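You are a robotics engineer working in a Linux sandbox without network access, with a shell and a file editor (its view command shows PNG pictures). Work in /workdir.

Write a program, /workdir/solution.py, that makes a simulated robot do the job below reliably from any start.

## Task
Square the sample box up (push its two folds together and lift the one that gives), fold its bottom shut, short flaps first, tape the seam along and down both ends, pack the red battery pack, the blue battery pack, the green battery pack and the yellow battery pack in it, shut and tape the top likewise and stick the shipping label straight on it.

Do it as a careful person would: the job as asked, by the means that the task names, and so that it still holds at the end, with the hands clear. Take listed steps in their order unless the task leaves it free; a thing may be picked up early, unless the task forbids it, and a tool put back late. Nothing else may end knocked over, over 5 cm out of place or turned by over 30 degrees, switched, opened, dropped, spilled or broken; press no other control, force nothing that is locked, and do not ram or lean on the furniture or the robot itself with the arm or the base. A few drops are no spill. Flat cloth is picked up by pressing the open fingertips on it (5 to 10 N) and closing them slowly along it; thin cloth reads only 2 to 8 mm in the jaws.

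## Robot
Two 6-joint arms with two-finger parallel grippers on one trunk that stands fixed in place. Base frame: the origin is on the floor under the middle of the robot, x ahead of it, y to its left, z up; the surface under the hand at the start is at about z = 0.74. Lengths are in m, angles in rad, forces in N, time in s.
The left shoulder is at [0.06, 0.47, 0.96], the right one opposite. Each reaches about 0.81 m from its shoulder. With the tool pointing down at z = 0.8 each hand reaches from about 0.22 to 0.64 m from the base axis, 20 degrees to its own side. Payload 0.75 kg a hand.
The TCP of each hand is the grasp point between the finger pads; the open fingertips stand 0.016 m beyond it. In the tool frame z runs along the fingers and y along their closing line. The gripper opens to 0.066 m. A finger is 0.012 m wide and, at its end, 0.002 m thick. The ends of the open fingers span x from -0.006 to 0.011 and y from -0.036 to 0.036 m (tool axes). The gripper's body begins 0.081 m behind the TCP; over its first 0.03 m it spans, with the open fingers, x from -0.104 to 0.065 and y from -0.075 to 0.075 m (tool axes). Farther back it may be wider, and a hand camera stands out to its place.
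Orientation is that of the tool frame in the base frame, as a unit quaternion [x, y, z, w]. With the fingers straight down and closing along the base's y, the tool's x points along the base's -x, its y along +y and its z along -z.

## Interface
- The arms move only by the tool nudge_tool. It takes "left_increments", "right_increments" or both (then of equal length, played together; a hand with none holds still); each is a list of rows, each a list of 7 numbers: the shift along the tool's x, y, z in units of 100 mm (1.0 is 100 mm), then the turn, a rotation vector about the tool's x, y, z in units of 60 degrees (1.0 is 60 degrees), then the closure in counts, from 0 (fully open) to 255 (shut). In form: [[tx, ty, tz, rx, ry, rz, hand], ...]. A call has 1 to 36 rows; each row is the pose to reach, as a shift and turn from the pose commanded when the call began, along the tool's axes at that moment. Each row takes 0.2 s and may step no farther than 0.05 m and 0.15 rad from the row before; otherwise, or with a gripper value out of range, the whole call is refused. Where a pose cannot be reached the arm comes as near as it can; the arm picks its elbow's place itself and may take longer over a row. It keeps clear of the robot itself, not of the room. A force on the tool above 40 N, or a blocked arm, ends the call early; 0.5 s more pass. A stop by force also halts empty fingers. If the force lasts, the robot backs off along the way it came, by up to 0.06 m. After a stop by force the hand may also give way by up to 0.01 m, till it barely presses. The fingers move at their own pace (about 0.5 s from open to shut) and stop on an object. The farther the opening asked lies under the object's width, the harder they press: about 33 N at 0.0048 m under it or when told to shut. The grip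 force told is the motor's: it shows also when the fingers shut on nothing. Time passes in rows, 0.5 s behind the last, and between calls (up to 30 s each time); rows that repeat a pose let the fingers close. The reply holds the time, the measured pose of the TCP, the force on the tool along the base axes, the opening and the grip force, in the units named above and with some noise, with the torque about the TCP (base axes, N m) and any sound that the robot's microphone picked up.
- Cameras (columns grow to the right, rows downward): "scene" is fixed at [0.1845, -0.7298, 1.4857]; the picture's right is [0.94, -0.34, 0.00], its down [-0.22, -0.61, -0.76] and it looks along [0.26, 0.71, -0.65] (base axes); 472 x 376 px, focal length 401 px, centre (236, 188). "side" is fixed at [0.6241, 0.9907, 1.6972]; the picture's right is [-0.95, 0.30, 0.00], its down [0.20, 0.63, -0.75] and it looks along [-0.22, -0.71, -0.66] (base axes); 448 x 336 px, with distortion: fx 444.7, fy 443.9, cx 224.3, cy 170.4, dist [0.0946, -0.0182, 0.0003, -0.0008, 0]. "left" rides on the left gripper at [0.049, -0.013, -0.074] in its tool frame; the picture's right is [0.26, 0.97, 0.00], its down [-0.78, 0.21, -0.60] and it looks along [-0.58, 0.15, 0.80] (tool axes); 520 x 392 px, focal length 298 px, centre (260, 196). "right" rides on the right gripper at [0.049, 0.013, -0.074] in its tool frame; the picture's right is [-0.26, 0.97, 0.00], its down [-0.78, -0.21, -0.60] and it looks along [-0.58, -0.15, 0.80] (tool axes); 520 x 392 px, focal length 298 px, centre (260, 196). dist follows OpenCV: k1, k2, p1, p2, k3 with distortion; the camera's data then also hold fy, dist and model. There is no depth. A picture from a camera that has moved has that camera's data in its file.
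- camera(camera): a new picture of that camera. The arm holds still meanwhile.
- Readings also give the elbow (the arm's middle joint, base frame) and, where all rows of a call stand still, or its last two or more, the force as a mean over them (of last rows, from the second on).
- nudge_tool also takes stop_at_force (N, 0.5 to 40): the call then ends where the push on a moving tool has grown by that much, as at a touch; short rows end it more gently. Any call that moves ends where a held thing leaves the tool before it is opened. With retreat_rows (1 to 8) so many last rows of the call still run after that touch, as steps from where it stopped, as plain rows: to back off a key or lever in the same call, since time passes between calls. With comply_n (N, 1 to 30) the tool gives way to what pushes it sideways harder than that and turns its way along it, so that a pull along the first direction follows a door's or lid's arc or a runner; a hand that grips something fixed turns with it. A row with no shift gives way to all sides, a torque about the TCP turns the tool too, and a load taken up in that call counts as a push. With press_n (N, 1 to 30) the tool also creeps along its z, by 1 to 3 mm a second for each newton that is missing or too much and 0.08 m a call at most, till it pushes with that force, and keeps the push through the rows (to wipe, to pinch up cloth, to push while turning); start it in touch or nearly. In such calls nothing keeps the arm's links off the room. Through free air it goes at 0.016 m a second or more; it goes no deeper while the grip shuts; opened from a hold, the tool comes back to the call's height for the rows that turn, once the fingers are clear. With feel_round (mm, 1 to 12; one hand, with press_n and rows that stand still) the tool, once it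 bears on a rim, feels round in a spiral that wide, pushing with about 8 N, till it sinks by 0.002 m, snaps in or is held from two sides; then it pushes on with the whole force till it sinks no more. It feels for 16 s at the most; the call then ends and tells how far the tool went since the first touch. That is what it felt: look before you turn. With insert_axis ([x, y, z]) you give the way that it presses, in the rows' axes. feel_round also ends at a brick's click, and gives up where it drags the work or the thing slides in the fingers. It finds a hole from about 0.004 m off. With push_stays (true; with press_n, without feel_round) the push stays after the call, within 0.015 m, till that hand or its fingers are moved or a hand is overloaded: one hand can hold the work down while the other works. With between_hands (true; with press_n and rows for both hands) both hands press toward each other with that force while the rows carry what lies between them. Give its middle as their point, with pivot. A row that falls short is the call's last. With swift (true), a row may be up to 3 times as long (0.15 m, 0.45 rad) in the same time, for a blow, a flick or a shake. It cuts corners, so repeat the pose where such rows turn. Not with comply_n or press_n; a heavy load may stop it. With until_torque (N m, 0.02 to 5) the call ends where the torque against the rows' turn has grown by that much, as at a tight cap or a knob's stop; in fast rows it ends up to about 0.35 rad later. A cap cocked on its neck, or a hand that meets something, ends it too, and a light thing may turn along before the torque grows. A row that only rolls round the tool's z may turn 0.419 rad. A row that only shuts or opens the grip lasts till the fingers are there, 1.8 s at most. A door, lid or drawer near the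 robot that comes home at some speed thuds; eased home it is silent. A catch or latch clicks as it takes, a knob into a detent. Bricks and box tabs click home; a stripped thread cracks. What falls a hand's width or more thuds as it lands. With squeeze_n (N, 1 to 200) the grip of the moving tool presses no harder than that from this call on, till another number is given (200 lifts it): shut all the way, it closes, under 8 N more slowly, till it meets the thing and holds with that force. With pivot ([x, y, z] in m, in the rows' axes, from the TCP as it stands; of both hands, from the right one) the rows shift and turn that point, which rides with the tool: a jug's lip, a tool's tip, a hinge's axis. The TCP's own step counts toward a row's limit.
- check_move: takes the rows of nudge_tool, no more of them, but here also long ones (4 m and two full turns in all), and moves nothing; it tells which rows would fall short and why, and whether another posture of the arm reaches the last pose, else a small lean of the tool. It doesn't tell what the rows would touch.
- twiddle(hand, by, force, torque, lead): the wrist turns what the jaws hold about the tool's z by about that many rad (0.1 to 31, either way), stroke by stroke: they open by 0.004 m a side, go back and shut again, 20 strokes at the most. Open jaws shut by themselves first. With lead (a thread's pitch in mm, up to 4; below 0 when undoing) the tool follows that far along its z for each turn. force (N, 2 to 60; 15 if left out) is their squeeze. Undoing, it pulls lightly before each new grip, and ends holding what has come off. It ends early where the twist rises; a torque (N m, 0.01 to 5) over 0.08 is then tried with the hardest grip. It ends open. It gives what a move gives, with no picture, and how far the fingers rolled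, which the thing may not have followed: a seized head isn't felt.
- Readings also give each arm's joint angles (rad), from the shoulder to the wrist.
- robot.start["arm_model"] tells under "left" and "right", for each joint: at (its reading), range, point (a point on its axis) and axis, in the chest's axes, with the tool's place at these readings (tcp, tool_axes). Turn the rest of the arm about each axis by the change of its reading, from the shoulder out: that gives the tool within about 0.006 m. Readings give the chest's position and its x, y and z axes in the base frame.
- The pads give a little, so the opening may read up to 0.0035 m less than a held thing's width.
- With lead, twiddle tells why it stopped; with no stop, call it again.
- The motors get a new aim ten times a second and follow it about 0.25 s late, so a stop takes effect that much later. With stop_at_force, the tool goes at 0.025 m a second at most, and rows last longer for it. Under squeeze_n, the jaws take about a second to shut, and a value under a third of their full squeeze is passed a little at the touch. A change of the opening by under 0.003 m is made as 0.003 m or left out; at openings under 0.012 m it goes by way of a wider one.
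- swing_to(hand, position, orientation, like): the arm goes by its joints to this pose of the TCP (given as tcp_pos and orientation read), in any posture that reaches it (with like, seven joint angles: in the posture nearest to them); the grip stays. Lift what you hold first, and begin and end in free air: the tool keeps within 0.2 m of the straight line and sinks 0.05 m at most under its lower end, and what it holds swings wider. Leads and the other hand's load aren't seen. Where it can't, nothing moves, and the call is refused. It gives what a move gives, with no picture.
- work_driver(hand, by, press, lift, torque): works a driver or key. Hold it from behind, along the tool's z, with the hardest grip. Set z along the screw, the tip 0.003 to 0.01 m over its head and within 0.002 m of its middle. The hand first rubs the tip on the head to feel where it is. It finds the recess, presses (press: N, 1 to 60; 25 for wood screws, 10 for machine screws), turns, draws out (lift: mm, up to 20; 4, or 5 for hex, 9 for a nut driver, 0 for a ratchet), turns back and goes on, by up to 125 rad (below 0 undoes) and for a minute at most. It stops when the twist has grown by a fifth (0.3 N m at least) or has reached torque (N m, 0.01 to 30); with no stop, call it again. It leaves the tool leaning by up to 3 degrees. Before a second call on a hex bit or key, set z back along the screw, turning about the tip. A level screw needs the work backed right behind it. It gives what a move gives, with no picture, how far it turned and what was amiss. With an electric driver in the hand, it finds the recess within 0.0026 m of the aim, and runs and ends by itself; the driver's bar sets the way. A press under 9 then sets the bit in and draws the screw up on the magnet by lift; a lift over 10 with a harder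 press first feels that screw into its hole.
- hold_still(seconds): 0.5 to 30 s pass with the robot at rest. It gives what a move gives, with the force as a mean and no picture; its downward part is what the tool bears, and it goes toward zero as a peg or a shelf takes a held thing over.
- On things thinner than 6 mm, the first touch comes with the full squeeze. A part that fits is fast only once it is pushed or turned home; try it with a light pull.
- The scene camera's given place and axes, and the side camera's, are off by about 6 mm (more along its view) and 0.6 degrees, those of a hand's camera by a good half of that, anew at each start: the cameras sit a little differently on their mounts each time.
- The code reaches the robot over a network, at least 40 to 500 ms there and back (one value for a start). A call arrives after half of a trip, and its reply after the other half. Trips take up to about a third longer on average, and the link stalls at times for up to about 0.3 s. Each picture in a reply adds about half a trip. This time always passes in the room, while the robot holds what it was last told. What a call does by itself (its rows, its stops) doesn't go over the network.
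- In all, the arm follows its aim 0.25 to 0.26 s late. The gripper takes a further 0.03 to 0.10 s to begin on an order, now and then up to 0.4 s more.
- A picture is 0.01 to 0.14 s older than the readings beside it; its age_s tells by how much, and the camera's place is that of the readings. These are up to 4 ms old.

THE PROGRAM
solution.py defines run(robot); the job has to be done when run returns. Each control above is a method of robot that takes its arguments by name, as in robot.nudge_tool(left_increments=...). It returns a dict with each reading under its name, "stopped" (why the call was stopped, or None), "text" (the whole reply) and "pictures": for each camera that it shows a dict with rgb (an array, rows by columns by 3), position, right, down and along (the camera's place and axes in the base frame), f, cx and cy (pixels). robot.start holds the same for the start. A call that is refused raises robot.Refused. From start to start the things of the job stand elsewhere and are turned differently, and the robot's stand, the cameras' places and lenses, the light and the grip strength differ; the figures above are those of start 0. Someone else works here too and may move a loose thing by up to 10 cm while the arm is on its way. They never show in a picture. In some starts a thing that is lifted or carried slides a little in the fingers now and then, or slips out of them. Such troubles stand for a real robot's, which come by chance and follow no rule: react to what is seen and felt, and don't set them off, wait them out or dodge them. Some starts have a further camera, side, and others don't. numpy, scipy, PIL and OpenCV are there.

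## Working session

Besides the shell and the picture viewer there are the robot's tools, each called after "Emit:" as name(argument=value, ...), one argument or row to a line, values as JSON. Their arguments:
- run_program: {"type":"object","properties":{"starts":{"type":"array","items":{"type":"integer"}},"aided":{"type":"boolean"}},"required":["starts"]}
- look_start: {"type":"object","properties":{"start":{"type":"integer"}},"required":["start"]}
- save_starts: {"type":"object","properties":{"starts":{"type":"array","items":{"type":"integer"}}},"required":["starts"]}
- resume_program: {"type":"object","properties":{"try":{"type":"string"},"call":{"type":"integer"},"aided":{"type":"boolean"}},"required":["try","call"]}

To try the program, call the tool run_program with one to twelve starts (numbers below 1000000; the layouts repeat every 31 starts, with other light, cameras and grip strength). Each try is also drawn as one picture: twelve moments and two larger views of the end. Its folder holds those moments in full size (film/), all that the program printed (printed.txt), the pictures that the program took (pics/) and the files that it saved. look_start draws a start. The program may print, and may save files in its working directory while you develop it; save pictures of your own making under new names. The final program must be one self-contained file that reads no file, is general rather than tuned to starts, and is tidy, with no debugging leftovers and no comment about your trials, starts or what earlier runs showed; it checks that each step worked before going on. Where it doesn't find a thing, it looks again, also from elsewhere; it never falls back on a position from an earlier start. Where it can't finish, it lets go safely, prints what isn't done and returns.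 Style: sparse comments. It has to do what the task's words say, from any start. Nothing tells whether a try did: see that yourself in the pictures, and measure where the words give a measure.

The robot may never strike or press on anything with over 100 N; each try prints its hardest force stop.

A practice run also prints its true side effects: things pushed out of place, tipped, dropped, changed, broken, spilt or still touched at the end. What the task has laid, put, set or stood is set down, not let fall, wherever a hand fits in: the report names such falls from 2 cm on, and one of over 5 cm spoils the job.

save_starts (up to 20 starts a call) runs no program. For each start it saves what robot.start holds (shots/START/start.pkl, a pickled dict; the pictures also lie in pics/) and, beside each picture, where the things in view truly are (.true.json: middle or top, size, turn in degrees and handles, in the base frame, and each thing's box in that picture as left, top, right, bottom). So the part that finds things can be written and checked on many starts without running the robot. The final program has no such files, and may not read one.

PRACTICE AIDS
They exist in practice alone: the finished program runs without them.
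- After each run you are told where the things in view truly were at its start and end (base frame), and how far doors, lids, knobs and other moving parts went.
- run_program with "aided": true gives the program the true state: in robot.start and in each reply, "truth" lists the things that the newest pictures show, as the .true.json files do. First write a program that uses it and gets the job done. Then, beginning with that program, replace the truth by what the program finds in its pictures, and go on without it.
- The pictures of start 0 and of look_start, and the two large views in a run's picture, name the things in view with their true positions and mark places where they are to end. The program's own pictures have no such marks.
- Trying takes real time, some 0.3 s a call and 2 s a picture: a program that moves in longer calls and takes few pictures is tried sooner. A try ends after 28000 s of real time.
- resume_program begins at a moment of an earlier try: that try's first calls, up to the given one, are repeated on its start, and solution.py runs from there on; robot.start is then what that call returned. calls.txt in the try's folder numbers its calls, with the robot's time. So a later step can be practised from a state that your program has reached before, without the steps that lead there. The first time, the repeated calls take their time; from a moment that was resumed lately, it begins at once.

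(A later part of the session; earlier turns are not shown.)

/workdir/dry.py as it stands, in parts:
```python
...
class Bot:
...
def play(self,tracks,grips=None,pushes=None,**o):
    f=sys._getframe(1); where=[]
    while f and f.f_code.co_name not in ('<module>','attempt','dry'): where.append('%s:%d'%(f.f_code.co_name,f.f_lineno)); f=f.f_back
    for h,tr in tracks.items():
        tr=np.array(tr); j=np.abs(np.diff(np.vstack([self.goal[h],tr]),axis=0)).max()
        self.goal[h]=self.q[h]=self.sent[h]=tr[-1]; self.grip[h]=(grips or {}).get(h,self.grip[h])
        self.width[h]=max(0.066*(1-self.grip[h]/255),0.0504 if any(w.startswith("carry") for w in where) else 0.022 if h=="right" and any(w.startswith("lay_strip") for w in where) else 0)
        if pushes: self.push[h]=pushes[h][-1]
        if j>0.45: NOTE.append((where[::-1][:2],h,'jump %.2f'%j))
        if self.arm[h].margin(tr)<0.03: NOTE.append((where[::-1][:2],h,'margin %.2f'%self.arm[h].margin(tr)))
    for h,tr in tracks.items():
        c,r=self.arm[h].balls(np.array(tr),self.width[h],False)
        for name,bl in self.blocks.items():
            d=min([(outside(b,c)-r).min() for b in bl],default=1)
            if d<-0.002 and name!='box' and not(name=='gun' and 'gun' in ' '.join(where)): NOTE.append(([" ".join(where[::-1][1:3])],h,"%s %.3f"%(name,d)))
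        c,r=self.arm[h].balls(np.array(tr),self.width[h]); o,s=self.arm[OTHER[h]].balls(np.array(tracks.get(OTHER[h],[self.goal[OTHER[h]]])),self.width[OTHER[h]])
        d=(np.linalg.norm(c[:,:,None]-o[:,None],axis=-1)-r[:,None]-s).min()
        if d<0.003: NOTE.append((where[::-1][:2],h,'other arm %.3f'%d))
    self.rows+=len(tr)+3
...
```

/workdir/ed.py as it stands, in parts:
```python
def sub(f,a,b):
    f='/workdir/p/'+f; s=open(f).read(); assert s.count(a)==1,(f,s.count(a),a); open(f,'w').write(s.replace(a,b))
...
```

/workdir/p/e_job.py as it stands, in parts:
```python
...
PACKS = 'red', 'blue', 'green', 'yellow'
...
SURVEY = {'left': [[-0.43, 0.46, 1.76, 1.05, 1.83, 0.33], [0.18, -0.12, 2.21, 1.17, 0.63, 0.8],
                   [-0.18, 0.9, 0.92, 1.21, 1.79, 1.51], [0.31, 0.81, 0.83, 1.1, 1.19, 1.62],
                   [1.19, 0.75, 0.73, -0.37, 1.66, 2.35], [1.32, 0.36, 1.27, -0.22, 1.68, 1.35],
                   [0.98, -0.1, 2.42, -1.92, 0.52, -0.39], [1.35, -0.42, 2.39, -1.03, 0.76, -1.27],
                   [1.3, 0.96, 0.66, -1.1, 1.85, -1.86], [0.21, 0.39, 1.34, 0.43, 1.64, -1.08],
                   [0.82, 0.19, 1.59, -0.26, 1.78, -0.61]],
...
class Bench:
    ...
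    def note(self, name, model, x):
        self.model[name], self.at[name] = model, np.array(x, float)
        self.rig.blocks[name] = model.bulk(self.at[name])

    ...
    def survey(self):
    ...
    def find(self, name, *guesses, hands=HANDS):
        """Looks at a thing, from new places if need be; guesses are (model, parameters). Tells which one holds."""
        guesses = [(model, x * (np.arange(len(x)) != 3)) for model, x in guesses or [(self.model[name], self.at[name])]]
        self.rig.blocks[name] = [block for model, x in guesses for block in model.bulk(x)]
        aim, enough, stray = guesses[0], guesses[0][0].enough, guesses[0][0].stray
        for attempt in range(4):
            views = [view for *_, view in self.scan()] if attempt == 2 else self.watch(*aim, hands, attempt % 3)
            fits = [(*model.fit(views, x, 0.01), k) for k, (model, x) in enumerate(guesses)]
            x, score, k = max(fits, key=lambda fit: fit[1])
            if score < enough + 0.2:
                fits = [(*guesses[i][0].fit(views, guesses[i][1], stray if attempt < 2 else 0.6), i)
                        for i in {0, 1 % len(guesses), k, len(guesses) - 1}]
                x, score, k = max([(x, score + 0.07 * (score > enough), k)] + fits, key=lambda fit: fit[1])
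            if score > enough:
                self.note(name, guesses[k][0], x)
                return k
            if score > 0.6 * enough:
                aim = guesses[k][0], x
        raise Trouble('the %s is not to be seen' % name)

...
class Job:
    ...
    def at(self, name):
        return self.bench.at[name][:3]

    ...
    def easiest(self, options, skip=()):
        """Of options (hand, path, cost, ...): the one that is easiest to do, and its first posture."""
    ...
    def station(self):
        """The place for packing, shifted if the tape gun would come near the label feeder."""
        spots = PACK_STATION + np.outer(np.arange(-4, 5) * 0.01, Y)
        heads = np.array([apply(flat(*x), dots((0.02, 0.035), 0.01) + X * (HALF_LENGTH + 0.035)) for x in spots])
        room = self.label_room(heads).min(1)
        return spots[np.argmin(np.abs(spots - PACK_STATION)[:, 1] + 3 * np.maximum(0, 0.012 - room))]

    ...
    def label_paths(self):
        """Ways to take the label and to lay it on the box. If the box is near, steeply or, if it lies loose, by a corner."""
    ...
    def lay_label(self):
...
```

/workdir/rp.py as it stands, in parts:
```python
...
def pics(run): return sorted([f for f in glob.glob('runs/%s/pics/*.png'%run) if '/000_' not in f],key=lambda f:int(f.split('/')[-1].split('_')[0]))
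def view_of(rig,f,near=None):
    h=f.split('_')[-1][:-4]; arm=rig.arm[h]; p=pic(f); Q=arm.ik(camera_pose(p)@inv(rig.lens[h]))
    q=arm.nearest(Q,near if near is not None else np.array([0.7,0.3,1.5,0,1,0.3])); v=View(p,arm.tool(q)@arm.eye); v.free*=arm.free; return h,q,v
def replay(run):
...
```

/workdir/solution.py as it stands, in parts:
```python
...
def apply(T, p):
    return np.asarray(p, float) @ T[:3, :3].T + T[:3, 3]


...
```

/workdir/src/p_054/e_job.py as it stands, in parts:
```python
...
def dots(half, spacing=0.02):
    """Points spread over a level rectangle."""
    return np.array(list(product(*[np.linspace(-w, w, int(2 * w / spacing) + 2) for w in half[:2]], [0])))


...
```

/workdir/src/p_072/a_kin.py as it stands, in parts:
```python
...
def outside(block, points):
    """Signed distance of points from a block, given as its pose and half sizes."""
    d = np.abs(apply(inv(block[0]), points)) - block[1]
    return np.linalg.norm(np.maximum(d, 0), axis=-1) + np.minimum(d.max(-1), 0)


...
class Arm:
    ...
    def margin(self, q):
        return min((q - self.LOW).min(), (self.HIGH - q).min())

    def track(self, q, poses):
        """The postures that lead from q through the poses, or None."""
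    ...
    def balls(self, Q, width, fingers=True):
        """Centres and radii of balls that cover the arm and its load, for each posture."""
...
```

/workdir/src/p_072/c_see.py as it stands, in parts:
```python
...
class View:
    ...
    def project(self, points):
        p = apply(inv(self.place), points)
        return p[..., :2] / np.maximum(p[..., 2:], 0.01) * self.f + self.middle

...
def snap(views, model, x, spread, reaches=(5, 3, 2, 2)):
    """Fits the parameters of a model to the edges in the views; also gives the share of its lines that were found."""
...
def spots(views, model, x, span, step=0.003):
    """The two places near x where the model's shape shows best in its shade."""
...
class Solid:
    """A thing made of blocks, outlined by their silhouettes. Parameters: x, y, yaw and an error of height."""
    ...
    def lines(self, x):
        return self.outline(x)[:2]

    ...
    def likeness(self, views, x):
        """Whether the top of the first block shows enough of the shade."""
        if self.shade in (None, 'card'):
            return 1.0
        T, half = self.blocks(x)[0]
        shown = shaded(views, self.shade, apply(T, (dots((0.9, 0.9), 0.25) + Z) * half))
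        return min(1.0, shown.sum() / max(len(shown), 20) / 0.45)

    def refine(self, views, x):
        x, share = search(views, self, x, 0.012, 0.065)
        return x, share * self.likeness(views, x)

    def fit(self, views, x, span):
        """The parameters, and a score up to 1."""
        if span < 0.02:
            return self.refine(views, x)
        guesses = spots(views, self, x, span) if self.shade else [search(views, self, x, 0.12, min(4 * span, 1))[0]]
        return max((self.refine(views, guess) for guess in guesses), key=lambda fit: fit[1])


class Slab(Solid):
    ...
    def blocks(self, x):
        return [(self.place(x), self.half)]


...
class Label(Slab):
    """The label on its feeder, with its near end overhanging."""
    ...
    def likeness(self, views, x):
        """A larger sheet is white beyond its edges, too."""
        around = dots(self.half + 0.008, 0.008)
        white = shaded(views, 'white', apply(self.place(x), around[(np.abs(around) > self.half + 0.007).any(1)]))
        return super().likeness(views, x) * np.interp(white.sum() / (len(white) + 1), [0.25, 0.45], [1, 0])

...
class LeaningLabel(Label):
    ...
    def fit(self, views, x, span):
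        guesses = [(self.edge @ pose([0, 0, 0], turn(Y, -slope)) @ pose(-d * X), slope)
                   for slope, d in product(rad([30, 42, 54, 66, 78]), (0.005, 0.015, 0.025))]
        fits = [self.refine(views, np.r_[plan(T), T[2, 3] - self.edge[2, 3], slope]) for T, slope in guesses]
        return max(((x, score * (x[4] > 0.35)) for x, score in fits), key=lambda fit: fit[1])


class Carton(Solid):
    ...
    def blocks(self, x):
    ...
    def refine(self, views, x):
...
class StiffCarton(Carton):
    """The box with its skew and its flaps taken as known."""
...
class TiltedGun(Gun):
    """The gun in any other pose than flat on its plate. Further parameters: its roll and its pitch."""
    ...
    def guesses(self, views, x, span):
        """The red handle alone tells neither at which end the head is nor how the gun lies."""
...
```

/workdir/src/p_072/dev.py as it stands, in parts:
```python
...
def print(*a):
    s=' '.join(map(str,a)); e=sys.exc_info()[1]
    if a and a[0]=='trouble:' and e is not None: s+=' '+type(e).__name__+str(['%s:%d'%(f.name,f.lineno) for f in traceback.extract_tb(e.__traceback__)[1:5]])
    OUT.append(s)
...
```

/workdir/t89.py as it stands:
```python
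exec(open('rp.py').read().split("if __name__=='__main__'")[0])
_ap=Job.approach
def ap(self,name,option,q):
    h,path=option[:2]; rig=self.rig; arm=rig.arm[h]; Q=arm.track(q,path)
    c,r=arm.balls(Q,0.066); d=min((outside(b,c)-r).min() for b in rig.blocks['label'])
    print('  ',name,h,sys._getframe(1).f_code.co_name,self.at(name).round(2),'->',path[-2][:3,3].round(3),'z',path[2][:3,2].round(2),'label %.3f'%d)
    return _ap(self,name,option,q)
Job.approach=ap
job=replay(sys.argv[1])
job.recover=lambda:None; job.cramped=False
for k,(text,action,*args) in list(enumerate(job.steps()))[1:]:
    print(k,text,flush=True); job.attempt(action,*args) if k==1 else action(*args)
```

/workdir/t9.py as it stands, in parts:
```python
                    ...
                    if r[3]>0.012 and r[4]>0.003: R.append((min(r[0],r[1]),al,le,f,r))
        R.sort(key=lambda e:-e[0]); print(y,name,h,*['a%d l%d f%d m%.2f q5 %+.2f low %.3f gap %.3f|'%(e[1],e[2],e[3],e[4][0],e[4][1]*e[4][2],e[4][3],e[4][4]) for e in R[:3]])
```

```bash
cd /workdir; sed -i 's/path\[2\]\[:3,2\]/path[1][:3,2]/' t89.py; cat > t90.py <<'E'
exec(open('rp.py').read().split("if __name__=='__main__'")[0])
for S in map(int,sys.argv[1:]):
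    job=Job(Bot()); job.bench.survey(); b=job.bench; rig=job.rig
    for n in PACKS: rig.blocks[n]=[]
    st=job.station(); b.note('box',StiffCarton('upright',90),np.r_[st,0,0,[np.pi/2]*4])
    job.label_home=b.at['label'].copy(); rig.blocks['feeder']=rig.blocks['label'][1:]; job.label_goal=np.eye(4)
    x=b.at['label'].copy(); x[:2]-=0.02*np.array([np.cos(x[2]),np.sin(x[2])]); b.note('label',Label(),x)
    t=time.time(); o,q=job.easiest(job.label_paths(),['label','feeder'])
    if not o: print(S,'none'); continue
    h,path,c,_=o; A=path[2]; arm=rig.arm[h]; Q=arm.track(q,path); cc,r=arm.balls(Q[:8],0.03)
    print(S,'label',(x[:3]*[1000,1000,57.3]).round(),h,'pitch %.0f yaw %.0f cost %.1f'%(np.degrees(np.arccos(-A[2,2])),np.degrees(np.arctan2(A[1,2],A[0,2])-x[2]),c),'margin %.2f'%arm.margin(Q),'box %.3f'%min((outside(k,cc)-r).min() for k in rig.blocks['box']),'low %.3f'%(cc[...,2]-r).min(),'%.0fs'%(time.time()-t),end=' ',flush=True)
    NOTE=[]
    try: job.lay_label(); print({s for *_,s in NOTE} or '')
    except Exception as e: print('ERR',repr(e))
E
(timeout 170 python3 t90.py 1 8 12 13 14 15 16 17 18 19 20 21 0 2 3 4 > /tmp/a.txt 2>&1 &  timeout 170 sh -c "python3 t89.py 072_start320 | tail -n 22 | grep -v '^[0-9]* [fts]'; python3 t90.py 22 23 24 25 26 27 28 29 30 5 6 7 9 10 11" > /tmp/b.txt 2>&1; wait); cut -c1-190 /tmp/a.txt /tmp/b.txt
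```

```text
1 label [589.  94.   6.] left pitch 65 yaw -40 cost 3.3 margin 0.53 box 0.048 low 0.785 1s 
8 label [596. 115.  -0.] left pitch 65 yaw -40 cost 3.3 margin 0.54 box 0.080 low 0.786 1s 
12 label [608. -95.  -4.] right pitch 65 yaw 50 cost 4.2 margin 0.49 box 0.045 low 0.786 1s 
13 label [578. -91.  -9.] right pitch 65 yaw 50 cost 4.2 margin 0.54 box 0.028 low 0.786 1s 
14 label [584.  21.  25.] right pitch 65 yaw 60 cost 5.0 margin 0.21 box 0.020 low 0.785 1s 
15 label [598.  86.  11.] left pitch 65 yaw -40 cost 3.3 margin 0.50 box 0.028 low 0.786 1s 
16 label [572.  72.   1.] left pitch 65 yaw -40 cost 3.3 margin 0.53 box 0.048 low 0.785 1s 
17 label [609.  98.   3.] left pitch 65 yaw -40 cost 3.3 margin 0.51 box 0.058 low 0.786 1s 
Traceback (most recent call last):
  File "/workdir/t90.py", line 10, in <module>
    h,path,c,_=o; A=path[2]; arm=rig.arm[h]; Q=arm.track(q,path); cc,r=arm.balls(Q[:8],0.03)
                                                                                 ~^^^^
TypeError: 'NoneType' object is not subscriptable
   gun right take_gun [ 0.45 -0.65  0.11] -> [ 0.389 -0.677  0.863] z [ 0.69  0.08 -0.72] label 0.540
10 put the tape gun back
12 place the box for packing
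14 pack the red battery pack
   red left carry [ 0.29  0.23 -0.  ] -> [0.365 0.012 0.773] z [ 0.  0. -1.] label 0.102
15 pack the blue battery pack
   blue left carry [0.29 0.23 0.  ] -> [0.365 0.012 0.793] z [ 0.  0. -1.] label 0.109
16 pack the green battery pack
   green left carry [ 0.29  0.23 -0.  ] -> [0.365 0.012 0.813] z [ 0.  0. -1.] label 0.113
17 pack the yellow battery pack
   yellow left carry [0.29 0.23 0.  ] -> [0.365 0.012 0.833] z [ 0.  0. -1.] label 0.119
   gun right take_gun [ 0.45 -0.65  0.11] -> [ 0.389 -0.677  0.863] z [ 0.69  0.08 -0.72] label 0.540
21 put the tape gun back
   label right take_label [ 0.6  -0.05  0.23] -> [ 0.307 -0.014  0.862] z [ 0.56  0.13 -0.82] label 0.018
22 label [641. 113.  -1.] left pitch 65 yaw -40 cost 3.3 margin 0.27 box 0.067 low 0.785 1s 
23 label [556. -90.  23.] right pitch 65 yaw 40 cost 3.3 margin 0.52 box 0.070 low 0.786 1s 
24 label [591. 176.   5.] left pitch 65 yaw -40 cost 3.3 margin 0.60 box 0.080 low 0.785 1s 
25 label [588.  86.  -0.] left pitch 65 yaw -40 cost 3.3 margin 0.52 box 0.054 low 0.785 1s 
26 label [574.  91.   2.] left pitch 65 yaw -40 cost 3.3 margin 0.55 box 0.053 low 0.786 1s 
27 label [640. 112.  -1.] left pitch 65 yaw -40 cost 3.3 margin 0.27 box 0.067 low 0.785 1s 
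28 label [654. 159.  -2.] left pitch 65 yaw -40 cost 3.3 margin 0.47 box 0.080 low 0.785 1s 
29 label [596. 126.   0.] left pitch 65 yaw -40 cost 3.3 margin 0.55 box 0.080 low 0.786 1s 
30 label [659. 262.   1.] left pitch 65 yaw -40 cost 3.3 margin 0.53 box 0.080 low 0.786 1s 
5 label [574. 116.   1.] left pitch 65 yaw -40 cost 3.3 margin 0.57 box 0.079 low 0.785 1s 
6 label [586.  29.   7.] left pitch 65 yaw -40 cost 5.0 margin 0.27 box 0.001 low 0.786 1s 
7 label [598.  22.  20.] right pitch 65 yaw 60 cost 5.0 margin 0.22 box 0.020 low 0.786 1s 
9 label [635. 116.  -0.] left pitch 65 yaw -40 cost 3.3 margin 0.27 box 0.069 low 0.786 1s 
10 label [575. -59.  13.] right pitch 65 yaw 40 cost 3.3 margin 0.31 box 0.057 low 0.785 1s 
11 label [540. 122.  20.] left pitch 65 yaw -40 cost 3.3 margin 0.60 box 0.039 low 0.786 1s 
```

```bash
cd /workdir; sed -i 's/Q=arm.track(q,path); cc/Q=arm.track(q,path[:4]); cc/' t90.py; (timeout 170 python3 t90.py 18 19 20 21 0 2 3 4 > /tmp/a.txt 2>&1 &  timeout 170 sh -c "python3 t89.py 072_start313 | tail -n 16 | grep -v '^[0-9]* [fts]'" > /tmp/b.txt 2>&1; wait); cut -c1-190 /tmp/a.txt /tmp/b.txt; d=runs/072_start310; cut -c1-150 $d/printed.txt; ls $d/pics/*.png | sed 's/.*\///' | sort -n | awk -F_ '$1>680 && $1<900' | tr '\n' ' '; grep -n "class TiltedGun" -A48 p/c_see.py
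```

```text
18 label [583.  54. -13.] left pitch 65 yaw -40 cost 3.3 margin 0.47 box 0.062 low 0.785 1s 
19 label [579. 129.  15.] left pitch 65 yaw -40 cost 3.3 margin 0.57 box 0.057 low 0.785 1s 
20 label [601. 106.  -5.] left pitch 65 yaw -40 cost 3.3 margin 0.52 box 0.076 low 0.786 1s 
21 label [595. 106.   1.] left pitch 65 yaw -40 cost 3.3 margin 0.54 box 0.070 low 0.786 1s 
0 label [586. 195.   5.] left pitch 65 yaw -40 cost 3.3 margin 0.62 box 0.147 low 0.786 1s 
2 label [639. 117.   9.] left pitch 65 yaw -40 cost 3.3 margin 0.48 box 0.061 low 0.786 1s 
3 label [599.  92.   9.] left pitch 65 yaw -40 cost 3.3 margin 0.51 box 0.038 low 0.786 1s 
4 label [596.  55.   0.] left pitch 65 yaw -40 cost 3.3 margin 0.48 box 0.025 low 0.786 1s 
Traceback (most recent call last):
  File "/workdir/t89.py", line 12, in <module>
    print(k,text,flush=True); job.attempt(action,*args) if k==1 else action(*args)
                                                                     ~~~~~~^^^^^^^
  File "/workdir/p/e_job.py", line 424, in pack
    elif self.carry(name, option, q):
         ~~~~~~~~~~^^^^^^^^^^^^^^^^^
  File "/workdir/p/e_job.py", line 309, in carry
    if not self.approach(name, option, q):
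           ~~~~~~~~~~~~~^^^^^^^^^^^^^^^^^
  File "/workdir/t89.py", line 5, in ap
    c,r=arm.balls(Q,0.066); d=min((outside(b,c)-r).min() for b in rig.blocks['label'])
        ~~~~~~~~~^^^^^^^^^
  File "/workdir/p/a_kin.py", line 237, in balls
    elbow, wrist, *_, R = self.frames(np.atleast_2d(Q) + self.offsets)
                                      ~~~~~~~~~~~~~~~~~^~~~~~~~~~~~~~
TypeError: unsupported operand type(s) for +: 'NoneType' and 'float'
   gun right take_gun [ 0.46 -0.53  0.15] -> [ 0.397 -0.558  0.863] z [ 0.69  0.1  -0.72] label 0.578
10 put the tape gun back
12 place the box for packing
14 pack the red battery pack
   red left carry [0.34 0.29 1.57] -> [ 0.365 -0.018  0.773] z [ 0.  0. -1.] label 0.144
15 pack the blue battery pack
   blue left carry [ 0.3   0.2  -1.05] -> [ 0.365 -0.012  0.793] z [ 0.  0. -1.] label 0.147
16 pack the green battery pack
   green left carry [ 0.34  0.29 -1.57] -> [ 0.365 -0.018  0.813] z [ 0.  0. -1.] label 0.153
17 pack the yellow battery pack
trouble: stopped in row 34 (right hand): the held thing left the tool; the commanded pose is now the measured one
trouble: the gun is not to be seen
trouble: the gun is not to be seen
trouble: the gun is not to be seen
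trouble: the gun is not to be seen
trouble: the gun is not to be seen
not done: tape the top; put the tape gun back; stick the label on
683_left.png 686_right.png 690_right.png 693_right.png 698_left.png 701_left.png 704_left.png 707_left.png 710_left.png 714_left.png 717_left.png 720_left.png 723_left.png 726_left.png 729_left.png 733_right.png 736_right.png 739_right.png 742_right.png 745_right.png 748_right.png 752_right.png 755_right.png 758_right.png 761_right.png 764_right.png 768_right.png 771_right.png 775_right.png 791_right.png 794_right.png 797_right.png 800_right.png 806_left.png 809_left.png 812_left.png 815_left.png 818_left.png 821_left.png 824_left.png 827_left.png 830_left.png 833_left.png 836_left.png 840_right.png 843_right.png 846_right.png 849_right.png 853_right.png 856_right.png 859_right.png 862_right.png 865_right.png 868_right.png 871_right.png 875_right.png 878_right.png 888_left.png 891_right.png 895_right.png 898_right.png 425:class TiltedGun(Gun):
426-    """The gun in any other pose than flat on its plate. Further parameters: its roll and its pitch."""
427-    POSES = rad([[11, 0], [-11, 0], [0, 11], [0, -11], [90, -7], [-90, -21], [180, 0]])
428-    PLATE = np.array([[-39, 26, 1], [68, 23, 1], [146, -48, 1], [140, -58, 1], [-39, -31, 1], [-39, 26, 1]]) / 1000
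429-    FEET = np.array([[x + r * np.cos(a), y + r * np.sin(a), 0.029 + k * z] for a in np.arange(24) * np.pi / 12 for k in (1, -1)
430-                     for x, y, z, r in ((0.037, 0.0095, 0.026, 0.054), (0.1425, -0.0505, 0.026, 0.012),
431-                                        (-0.144, -0.017, 0.0175, 0.0095))])
432-    spread = np.array([0.01, 0.01, 0.1, 0.004, 0.1, 0.1])
433-    height = 0.04
434-
435-    def shape(self, p):
436-        return (np.abs(p - self.HANDLE[0][0, 3] * X[:2]) < [0.0642, 0.014]).all(-1)
437-
438-    def place(self, x):
439-        T = pose([0, 0, 0], turn(Y, x[5]) @ turn(X, x[4])) @ pose(-0.029 * Z)
440-        return super().place(x) @ up(T, -apply(T, self.FEET)[:, 2].min())
441-
442-    def __init__(self):
443-        edges = [(strokes(list(zip(self.PLATE, self.PLATE[1:])), 0.007), Z, -Z)]
444-        for a in np.arange(12) * np.pi / 6:
445-            out, *faces = turn(Z, a + rad([0, -15, 15])) @ X
446-            edges.append((strokes([self.ROLLER + 0.0125 * out + np.outer([-0.024, 0.024], Z)], 0.003), *faces))
447-        self.head = np.concatenate([np.stack([p, way, 0 * p + a, 0 * p + b]) for (p, way), a, b in edges], 1)
448-
449-    def outline(self, x):
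450-        return np.concatenate([super().outline(x), self.placed(self.place(x), self.head)], 1)
451-
452-    def visible(self, x, points, view):
453-        plate = self.place(x) @ pose([0.015, -0.004, 0.001]), (0.052, 0.026, 0.001)
454-        return super().visible(x, points, view) & ~hidden(points, view.place[:3, 3], [plate])
455-
456-    def likeness(self, views, x):
457-        """The red hub tells the sides apart."""
458-        T = self.place(x)
459-        hub = apply(T, self.ROLL + 0.026 * Z + dots((0.02, 0.02), 0.01))
460-        red = shaded([v for v in views if unit(v.place[:3, 3] - hub[0]) @ T[:3, 2] > 0.2], 'red', hub)
461-        tilted = np.interp(np.hypot(*x[4:]), rad([3, 5, 45]), [0, 0.85, 1])
462-        return super().likeness(views, x) * tilted * min(1.0, (red.sum() + 2) / (len(red) + 2) / 0.7)
463-
464-    def fit(self, views, x, span):
465-        return max((self.refine(views, guess) for guess in self.guesses(views, x, span)), key=lambda fit: fit[1])
466-
467-    def guesses(self, views, x, span):
468-        """The red handle alone tells neither at which end the head is nor how the gun lies."""
469-        if span < 0.02:
470-            return [np.r_[x[:4], tilt] for tilt in self.POSES]
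471-        handles = [flat(*spot[:3]) @ pose(self.HANDLE[0][0, 3] * X, turn(Z, a))
472-                   for spot, a in product(spots(views, self, x, span), (0, np.pi))]
473-        found = [search(views, self, np.r_[plan(H @ pose([0.087, 0.017 * np.cos(tilt[0]), 0])), 0, tilt], 0.024, 0.2)
```

```bash
cd /workdir; sed -i 's/Q=arm.track(q,path)$/Q=arm.track(q,path[:3])/' t89.py; d=runs/072_start310/pics; python3 tools.py v/a.png 4 0.9 $d/690_right.png $d/693_right.png $d/683_left.png $d/686_right.png $d/768_right.png $d/771_right.png $d/775_right.png $d/797_right.png; ls $d/*.png | sed 's/.*\///' | sort -n | awk -F_ '$1>600 && $1<690' | tr '\n' ' '; sed -n 473,494p p/c_see.py;  grep -n "^class Gun" -A42 p/c_see.py; timeout 170 sh -c "python3 t89.py 072_start313 | tail -n 9 | grep -v '^[0-9]* [fts]'"
```

```text
615_left.png 619_left.png 631_left.png 634_right.png 638_left.png 647_left.png 651_right.png 655_right.png 661_right.png 683_left.png 686_right.png         found = [search(views, self, np.r_[plan(H @ pose([0.087, 0.017 * np.cos(tilt[0]), 0])), 0, tilt], 0.024, 0.2)
                 for H, tilt in product(handles, self.POSES)]
        return [x for x, _ in sorted(found, key=lambda fit: -fit[1] * self.likeness(views, fit[0]))[:3]]


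class HeldGun(Gun):
    """The gun as it may have shifted and turned in the fingers."""
    PINCH = np.array([-0.03, -0.017, 0.0065])
    GRIPPED = inv(tip(PINCH, lean(X, 44), -Y))
    spread = np.array([0.004, 0.0005, 0.003, 0.01, 0.06, 0.01])

    def __init__(self, expected):
        self.expected = expected

    def place(self, x):
        return self.expected @ shift(about(self.PINCH + [-0.011, 0, 0.012], turn(x[3:], 1)), x[:3])

    def measure(self, view):
        x, share = snap([view], self, np.zeros(6), self.spread, (25, 15, 8, 5, 3))
        slides = product((-0.01, 0, 0.01, 0.02, 0.03), (-0.025, -0.017, -0.008, 0), (0.05, 0.25)) if share < 0.5 else []
        fits = [snap([view], self, [a, 0, b, 0, angle, 0], self.spread, (15, 8, 5, 3, 3)) for a, b, angle in slides]
        return max([(x, share + 0.18)] + fits, key=lambda fit: fit[1])[0]
387:class Gun(Solid):
388-    """The tape gun on its side: the head at +x, the roll on top."""
389-    ROLL, ROLLER = np.array([0.037, 0.0095, 0.029]), np.array([0.1425, -0.0505, 0.029])
390-    HANDLE = pose([-0.0893, -0.017, 0.029]), (0.0642, 0.0095, 0.0175)
391-    CIRCLES = (0.054, 0.053), (0.054, 0.005), (0.037, 0.055)
392-    BALLS = np.array([[*ROLL, 0.058], [0.12, -0.03, 0.029, 0.04], [-0.09, -0.017, 0.029, 0.022],
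393-                      [-0.135, -0.017, 0.029, 0.022]])
394-    shade, height, radius, twist, stray = 'red', 0.05, 0.17, np.pi, 0.3
395-
396-    def shape(self, p):
397-        handle = (np.abs(p - self.HANDLE[0][:2, 3]) < self.HANDLE[1][:2]).all(-1)
398-        return handle | (np.linalg.norm(p - self.ROLL[:2], axis=-1) < 0.037)
399-
400-    def place(self, x):
401-        return flat(*x[:3], TABLE + x[3])
402-
403-    def blocks(self, x):
404-        return [(self.place(x) @ self.HANDLE[0], self.HANDLE[1])]
405-
406-    def bulk(self, x):
407-        return self.blocks(x) + [(self.place(x) @ pose([0.07, 0, 0.029]), (0.09, 0.066, 0.029))]
408-
409-    def outline(self, x):
410-        a = np.arange(60) * np.pi / 30
411-        out = np.c_[np.cos(a), np.sin(a), 0 * a]
412-        rings = [np.stack([np.r_[self.ROLL[:2], z] + r * out, np.cross(Z, out), out * (r > 0.05) - Z * (r < 0.05),
413-                           0 * out + Z * np.sign(z - 0.029)]) for r, z in self.CIRCLES]
414-        return np.concatenate([super().outline(x), self.placed(self.place(x), np.concatenate(rings, 1))], 1)
415-
416-    def visible(self, x, points, view):
417-        core = [(self.place(x) @ pose(self.ROLL, turn(Z, a)), (0.0375, 0.0375, 0.024)) for a in (0, 0.52, 1.05)]
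418-        return super().visible(x, points, view) & ~hidden(points, view.place[:3, 3], core)
419-
420-    def likeness(self, views, x):
421-        shown = max(view.shows(self.lines(x)[0]).mean() for view in views)
422-        return max(0.5, super().likeness(views, x)) * min(1.0, shown / 0.6)
423-
424-
425-class TiltedGun(Gun):
426-    """The gun in any other pose than flat on its plate. Further parameters: its roll and its pitch."""
427-    POSES = rad([[11, 0], [-11, 0], [0, 11], [0, -11], [90, -7], [-90, -21], [180, 0]])
428-    PLATE = np.array([[-39, 26, 1], [68, 23, 1], [146, -48, 1], [140, -58, 1], [-39, -31, 1], [-39, 26, 1]]) / 1000
429-    FEET = np.array([[x + r * np.cos(a), y + r * np.sin(a), 0.029 + k * z] for a in np.arange(24) * np.pi / 12 for k in (1, -1)
17 pack the yellow battery pack
   yellow right carry [ 0.56 -0.2  -1.57] -> [ 0.365 -0.018  0.833] z [ 0.  0. -1.] label 0.140
   gun right take_gun [ 0.46 -0.53  0.15] -> [ 0.397 -0.558  0.863] z [ 0.69  0.1  -0.72] label 0.578
21 put the tape gun back
   label left take_label [0.62 0.1  0.16] -> [0.305 0.012 0.862] z [ 0.57 -0.03 -0.82] label 0.019
```

View /workdir/v/a.png

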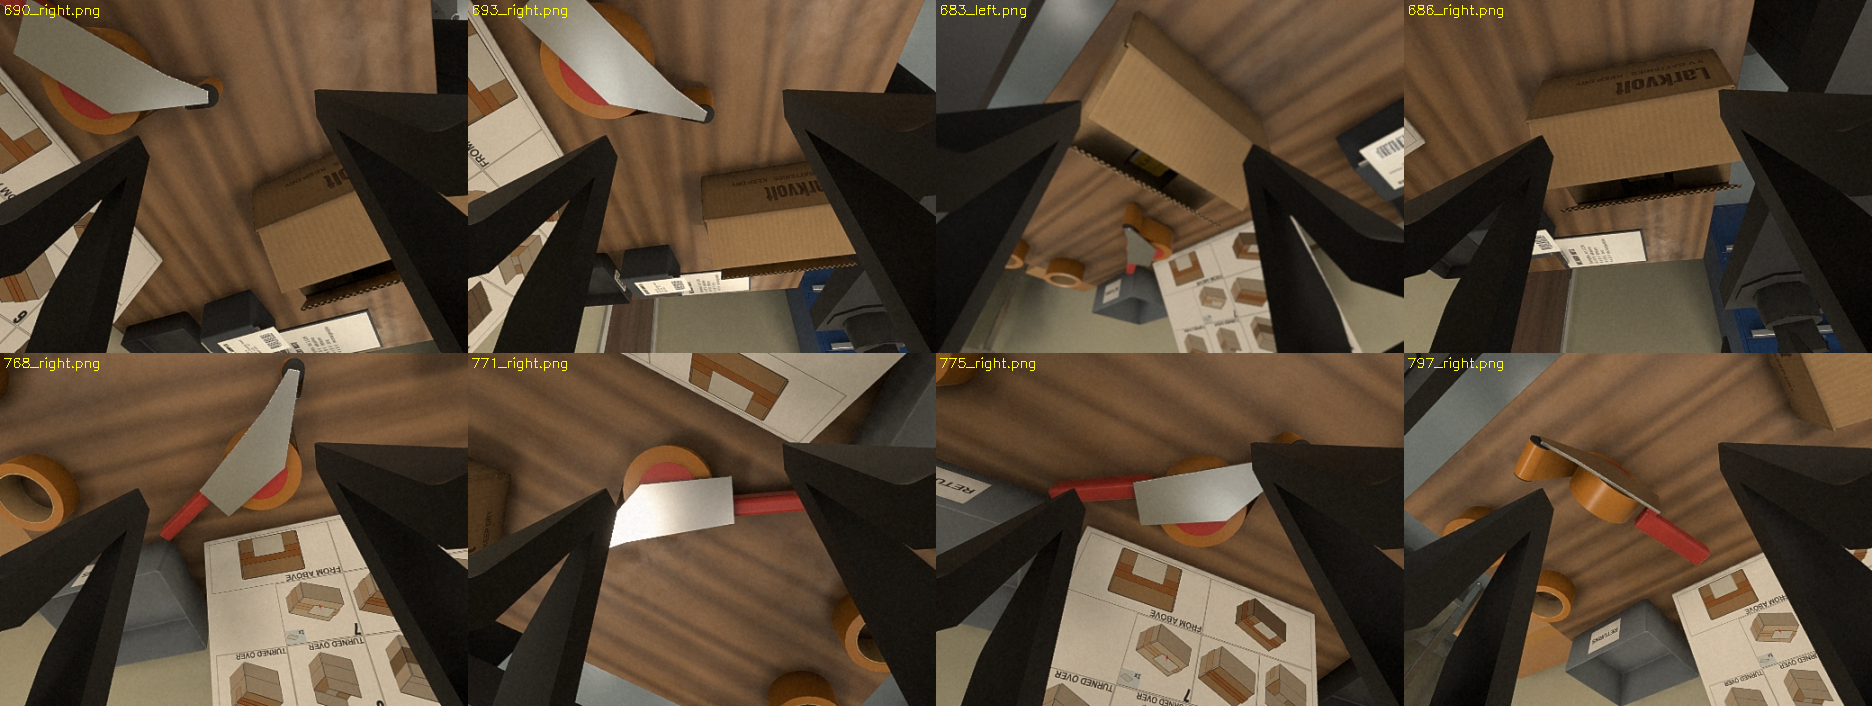

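Emit:
save_starts(
  starts=[310],
)

```text
shots/310: start.pkl, pics/000_scene.true.json, pics/000_right.true.json, pics/000_left.true.json, pics/000_side.true.json
```

```bash
cd /workdir; cat > t91.py <<'E'
exec(open('rp.py').read().split("if __name__=='__main__'")[0])
job=replay('072_start310'); rig=job.rig
d='runs/072_start310/pics/'
F=[f for f in pics('072_start310') if 698<=int(f.split('/')[-1].split('_')[0])<=764]
V=[view_of(rig,f,np.array(q))[2] for f,q in zip(F,SURVEY['left']+SURVEY['right'])]
W=[view_of(rig,d+f)[2] for f in ('768_right.png','771_right.png','775_right.png')]
m=TiltedGun(); x0=np.r_[0.45,-0.3,0,0,0,0]
def show(x): return (x*[1000,1000,57.3,1000,57.3,57.3]).round()
print('spots',[s.round(3) for s in spots(V,m,x0,0.6)])
for g in m.guesses(V,x0,0.6):
    x,s=m.refine(V,g); print(show(g),show(x),round(s,2),round(m.likeness(V,x),2))
x,s=m.fit(V,x0,0.6); print('enough',m.enough,show(x),s)
for v in W:
    y,sh=snap([v],m,x,m.spread,(15,8,5,3,2)); print(show(y),sh,m.likeness([v],y),Solid.likeness(m,[v],y))
ims=[]
for v in W:
    im=v.rgb[...,::-1].astype(np.uint8).copy()
    for p in v.project(m.lines(x)[0]): cv2.circle(im,tuple(map(int,p)),1,(0,255,0),-1)
    ims.append(im)
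cv2.imwrite('v/a.png',np.hstack(ims))
pickle.dump((V,W),open('/tmp/310v.pkl','wb'))
E
time python3 t91.py 2>&1 | tail -20 | cut -c1-250; grep -n "^class Solid" -A62 p/c_see.py
```

```text
spots [array([ 0.663, -0.499, -1.042,  0.   ,  0.   ,  0.   ]), array([ 0.573, -0.346,  2.108,  0.   ,  0.   ,  0.   ])]
[ 595. -338.  121.   -0.  179.   -3.] [ 595. -337.  121.   -1.  179.   -3.] 0.31 0.5
[ 595. -338.  121.   -0.  179.   -3.] [ 595. -338.  121.   -1.  179.   -3.] 0.3 0.5
[ 645. -522.  -72.   -1.  -92.  -19.] [ 650. -524.  -79.   -1.  -86.  -24.] 0.14 0.5
enough 0.5 [ 595. -337.  121.   -1.  179.   -3.] 0.30594345927238464
[ 596. -337.  121.   -2.  180.   -3.] 0.6193317174911499 1.0 1.0
[ 594. -337.  121.   -3.  178.   -4.] 0.6991667747497559 0.915580384854128 1.0
[ 595. -337.  121.   -3.  179.   -4.] 0.773628830909729 1.0 1.0
201:class Solid:
202-    """A thing made of blocks, outlined by their silhouettes. Parameters: x, y, yaw and an error of height."""
203-    spread = np.array([0.01, 0.01, 0.1, 0.001])
204-    shade, enough, glimpse, play, stray, rims = None, 0.5, 0.34, 0.006, 0.14, {}
205-
206-    @classmethod
207-    def rim(cls, half):
208-        key = tuple(half)
209-        if key not in cls.rims:
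210-            rows = []
211-            for k, s, t in product(range(3), (1, -1), (1, -1)):
212-                way, a, b = np.roll(np.eye(3), -k, 0) * [[1], [s], [t]]
213-                if half[k] > 0.004:
214-                    points, ways = strokes([[(a + b - way) * half, (a + b + way) * half]], 0.007)
215-                    rows.append(np.stack([points, ways, ways * 0 + a, ways * 0 + b]))
216-            cls.rims[key] = np.concatenate(rows, 1)
217-        return cls.rims[key]
218-
219-    @staticmethod
220-    def placed(T, edges):
221-        """Edges are given by points, their directions and the normals of the two faces that meet there."""
222-        return edges @ T[:3, :3].T + np.outer([1, 0, 0, 0], T[:3, 3])[:, None]
223-
224-    def outline(self, x):
225-        return np.concatenate([self.placed(T, self.rim(half)) for T, half in self.blocks(x)], 1)
226-
227-    def lines(self, x):
228-        return self.outline(x)[:2]
229-
230-    def visible(self, x, points, view):
231-        eye = view.place[:3, 3]
232-        facing = (self.outline(x)[2:] * (eye - points)).sum(-1) > 0
233-        return (facing[0] != facing[1]) & ~hidden(points, eye, self.blocks(x))
234-
235-    def bulk(self, x):
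236-        return self.blocks(x)
237-
238-    def likeness(self, views, x):
239-        """Whether the top of the first block shows enough of the shade."""
240-        if self.shade in (None, 'card'):
241-            return 1.0
242-        T, half = self.blocks(x)[0]
243-        shown = shaded(views, self.shade, apply(T, (dots((0.9, 0.9), 0.25) + Z) * half))
244-        return min(1.0, shown.sum() / max(len(shown), 20) / 0.45)
245-
246-    def refine(self, views, x):
247-        x, share = search(views, self, x, 0.012, 0.065)
248-        return x, share * self.likeness(views, x)
249-
250-    def fit(self, views, x, span):
251-        """The parameters, and a score up to 1."""
252-        if span < 0.02:
253-            return self.refine(views, x)
254-        guesses = spots(views, self, x, span) if self.shade else [search(views, self, x, 0.12, min(4 * span, 1))[0]]
255-        return max((self.refine(views, guess) for guess in guesses), key=lambda fit: fit[1])
256-
257-
258-class Slab(Solid):
259-    """A level block of one shade whose top is at the given height."""
260-    twist = np.pi / 2
261-
262-    def __init__(self, shade, size, height):
263-        self.shade, self.half, self.height = shade, np.array(size) / 2, height
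real	2m48.816s
user	2m50.523s
sys	0m1.210s
```

```bash
cd /workdir; cat > e.py <<'E'
from ed import *
f='e_job.py'
sub('c_see.py',"apply(T, (dots((0.9, 0.9), 0.25) + Z) * half))","apply(T, (dots((0.9, 0.9), 0.25) + Z * np.sign(T[2, 2] + 0.5)) * half))")
sub(f,"""        aim, enough, stray = guesses[0], guesses[0][0].enough, guesses[0][0].stray
""","""        aim, glimpsed, enough, stray = guesses[0], [], guesses[0][0].enough, guesses[0][0].stray
""")
sub(f,"for k, (model, x) in enumerate(guesses)]","for k, (model, x) in [*enumerate(guesses), *glimpsed]]")
sub(f,"""                aim = guesses[k][0], x
""","""                aim = guesses[k][0], x * (np.arange(len(x)) != 3)
                glimpsed = [(k, aim)]
""")
E
python3 e.py; cat mkf.sh; ./mkf.sh; awk 'length>130' solution.py | head; python3 -c "import ast;ast.parse(open('solution.py').read())"; python3 -m pyflakes solution.py 2>&1 | head -5; (timeout 60 python3 dry.py 12 > /tmp/a.txt 2>&1 & timeout 60 python3 dry.py 14 > /tmp/b.txt 2>&1; wait); cut -c1-200 /tmp/a.txt /tmp/b.txt; mkdir -p src/p_073; cp p/*.py src/p_073/; grep -n "def find(self" -A20 solution.py
```

```text
#!/bin/sh
cd /workdir/p; cat [a-h]_*.py z_run.py > ../solution.py; python3 -m py_compile ../solution.py
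python3.13: No module named pyflakes
#### layout 12
  packs [('r', 0.31, 0.22, 0, 3), ('b', 0.31, 0.22, 0, 2), ('g', 0.56, -0.22, -90, 1), ('y', 0.31, 0.22, 0, 1)]
   tip upright 1 dy -0.03
  20 s cpu, 1085 s robot, box [ 0.365 -0.015  0.035]
#### layout 14
  packs [('r', 0.3, 0.25, 0, 2), ('b', 0.31, 0.32, 0, 2), ('g', 0.31, 0.32, 0, 1), ('y', 0.3, 0.25, 0, 1)]
  21 s cpu, 1062 s robot, box [ 0.365 -0.025  0.035]
1228:    def find(self, name, *guesses, hands=HANDS):
1229-        """Looks at a thing, from new places if need be; guesses are (model, parameters). Tells which one holds."""
1230-        guesses = [(model, x * (np.arange(len(x)) != 3)) for model, x in guesses or [(self.model[name], self.at[name])]]
1231-        self.rig.blocks[name] = [block for model, x in guesses for block in model.bulk(x)]
1232-        aim, glimpsed, enough, stray = guesses[0], [], guesses[0][0].enough, guesses[0][0].stray
1233-        for attempt in range(4):
1234-            views = [view for *_, view in self.scan()] if attempt == 2 else self.watch(*aim, hands, attempt % 3)
1235-            fits = [(*model.fit(views, x, 0.01), k) for k, (model, x) in [*enumerate(guesses), *glimpsed]]
1236-            x, score, k = max(fits, key=lambda fit: fit[1])
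1237-            if score < enough + 0.2:
1238-                fits = [(*guesses[i][0].fit(views, guesses[i][1], stray if attempt < 2 else 0.6), i)
1239-                        for i in {0, 1 % len(guesses), k, len(guesses) - 1}]
1240-                x, score, k = max([(x, score + 0.07 * (score > enough), k)] + fits, key=lambda fit: fit[1])
1241-            if score > enough:
1242-                self.note(name, guesses[k][0], x)
1243-                return k
1244-            if score > 0.6 * enough:
1245-                aim = guesses[k][0], x * (np.arange(len(x)) != 3)
1246-                glimpsed = [(k, aim)]
1247-        raise Trouble('the %s is not to be seen' % name)
1248-
```

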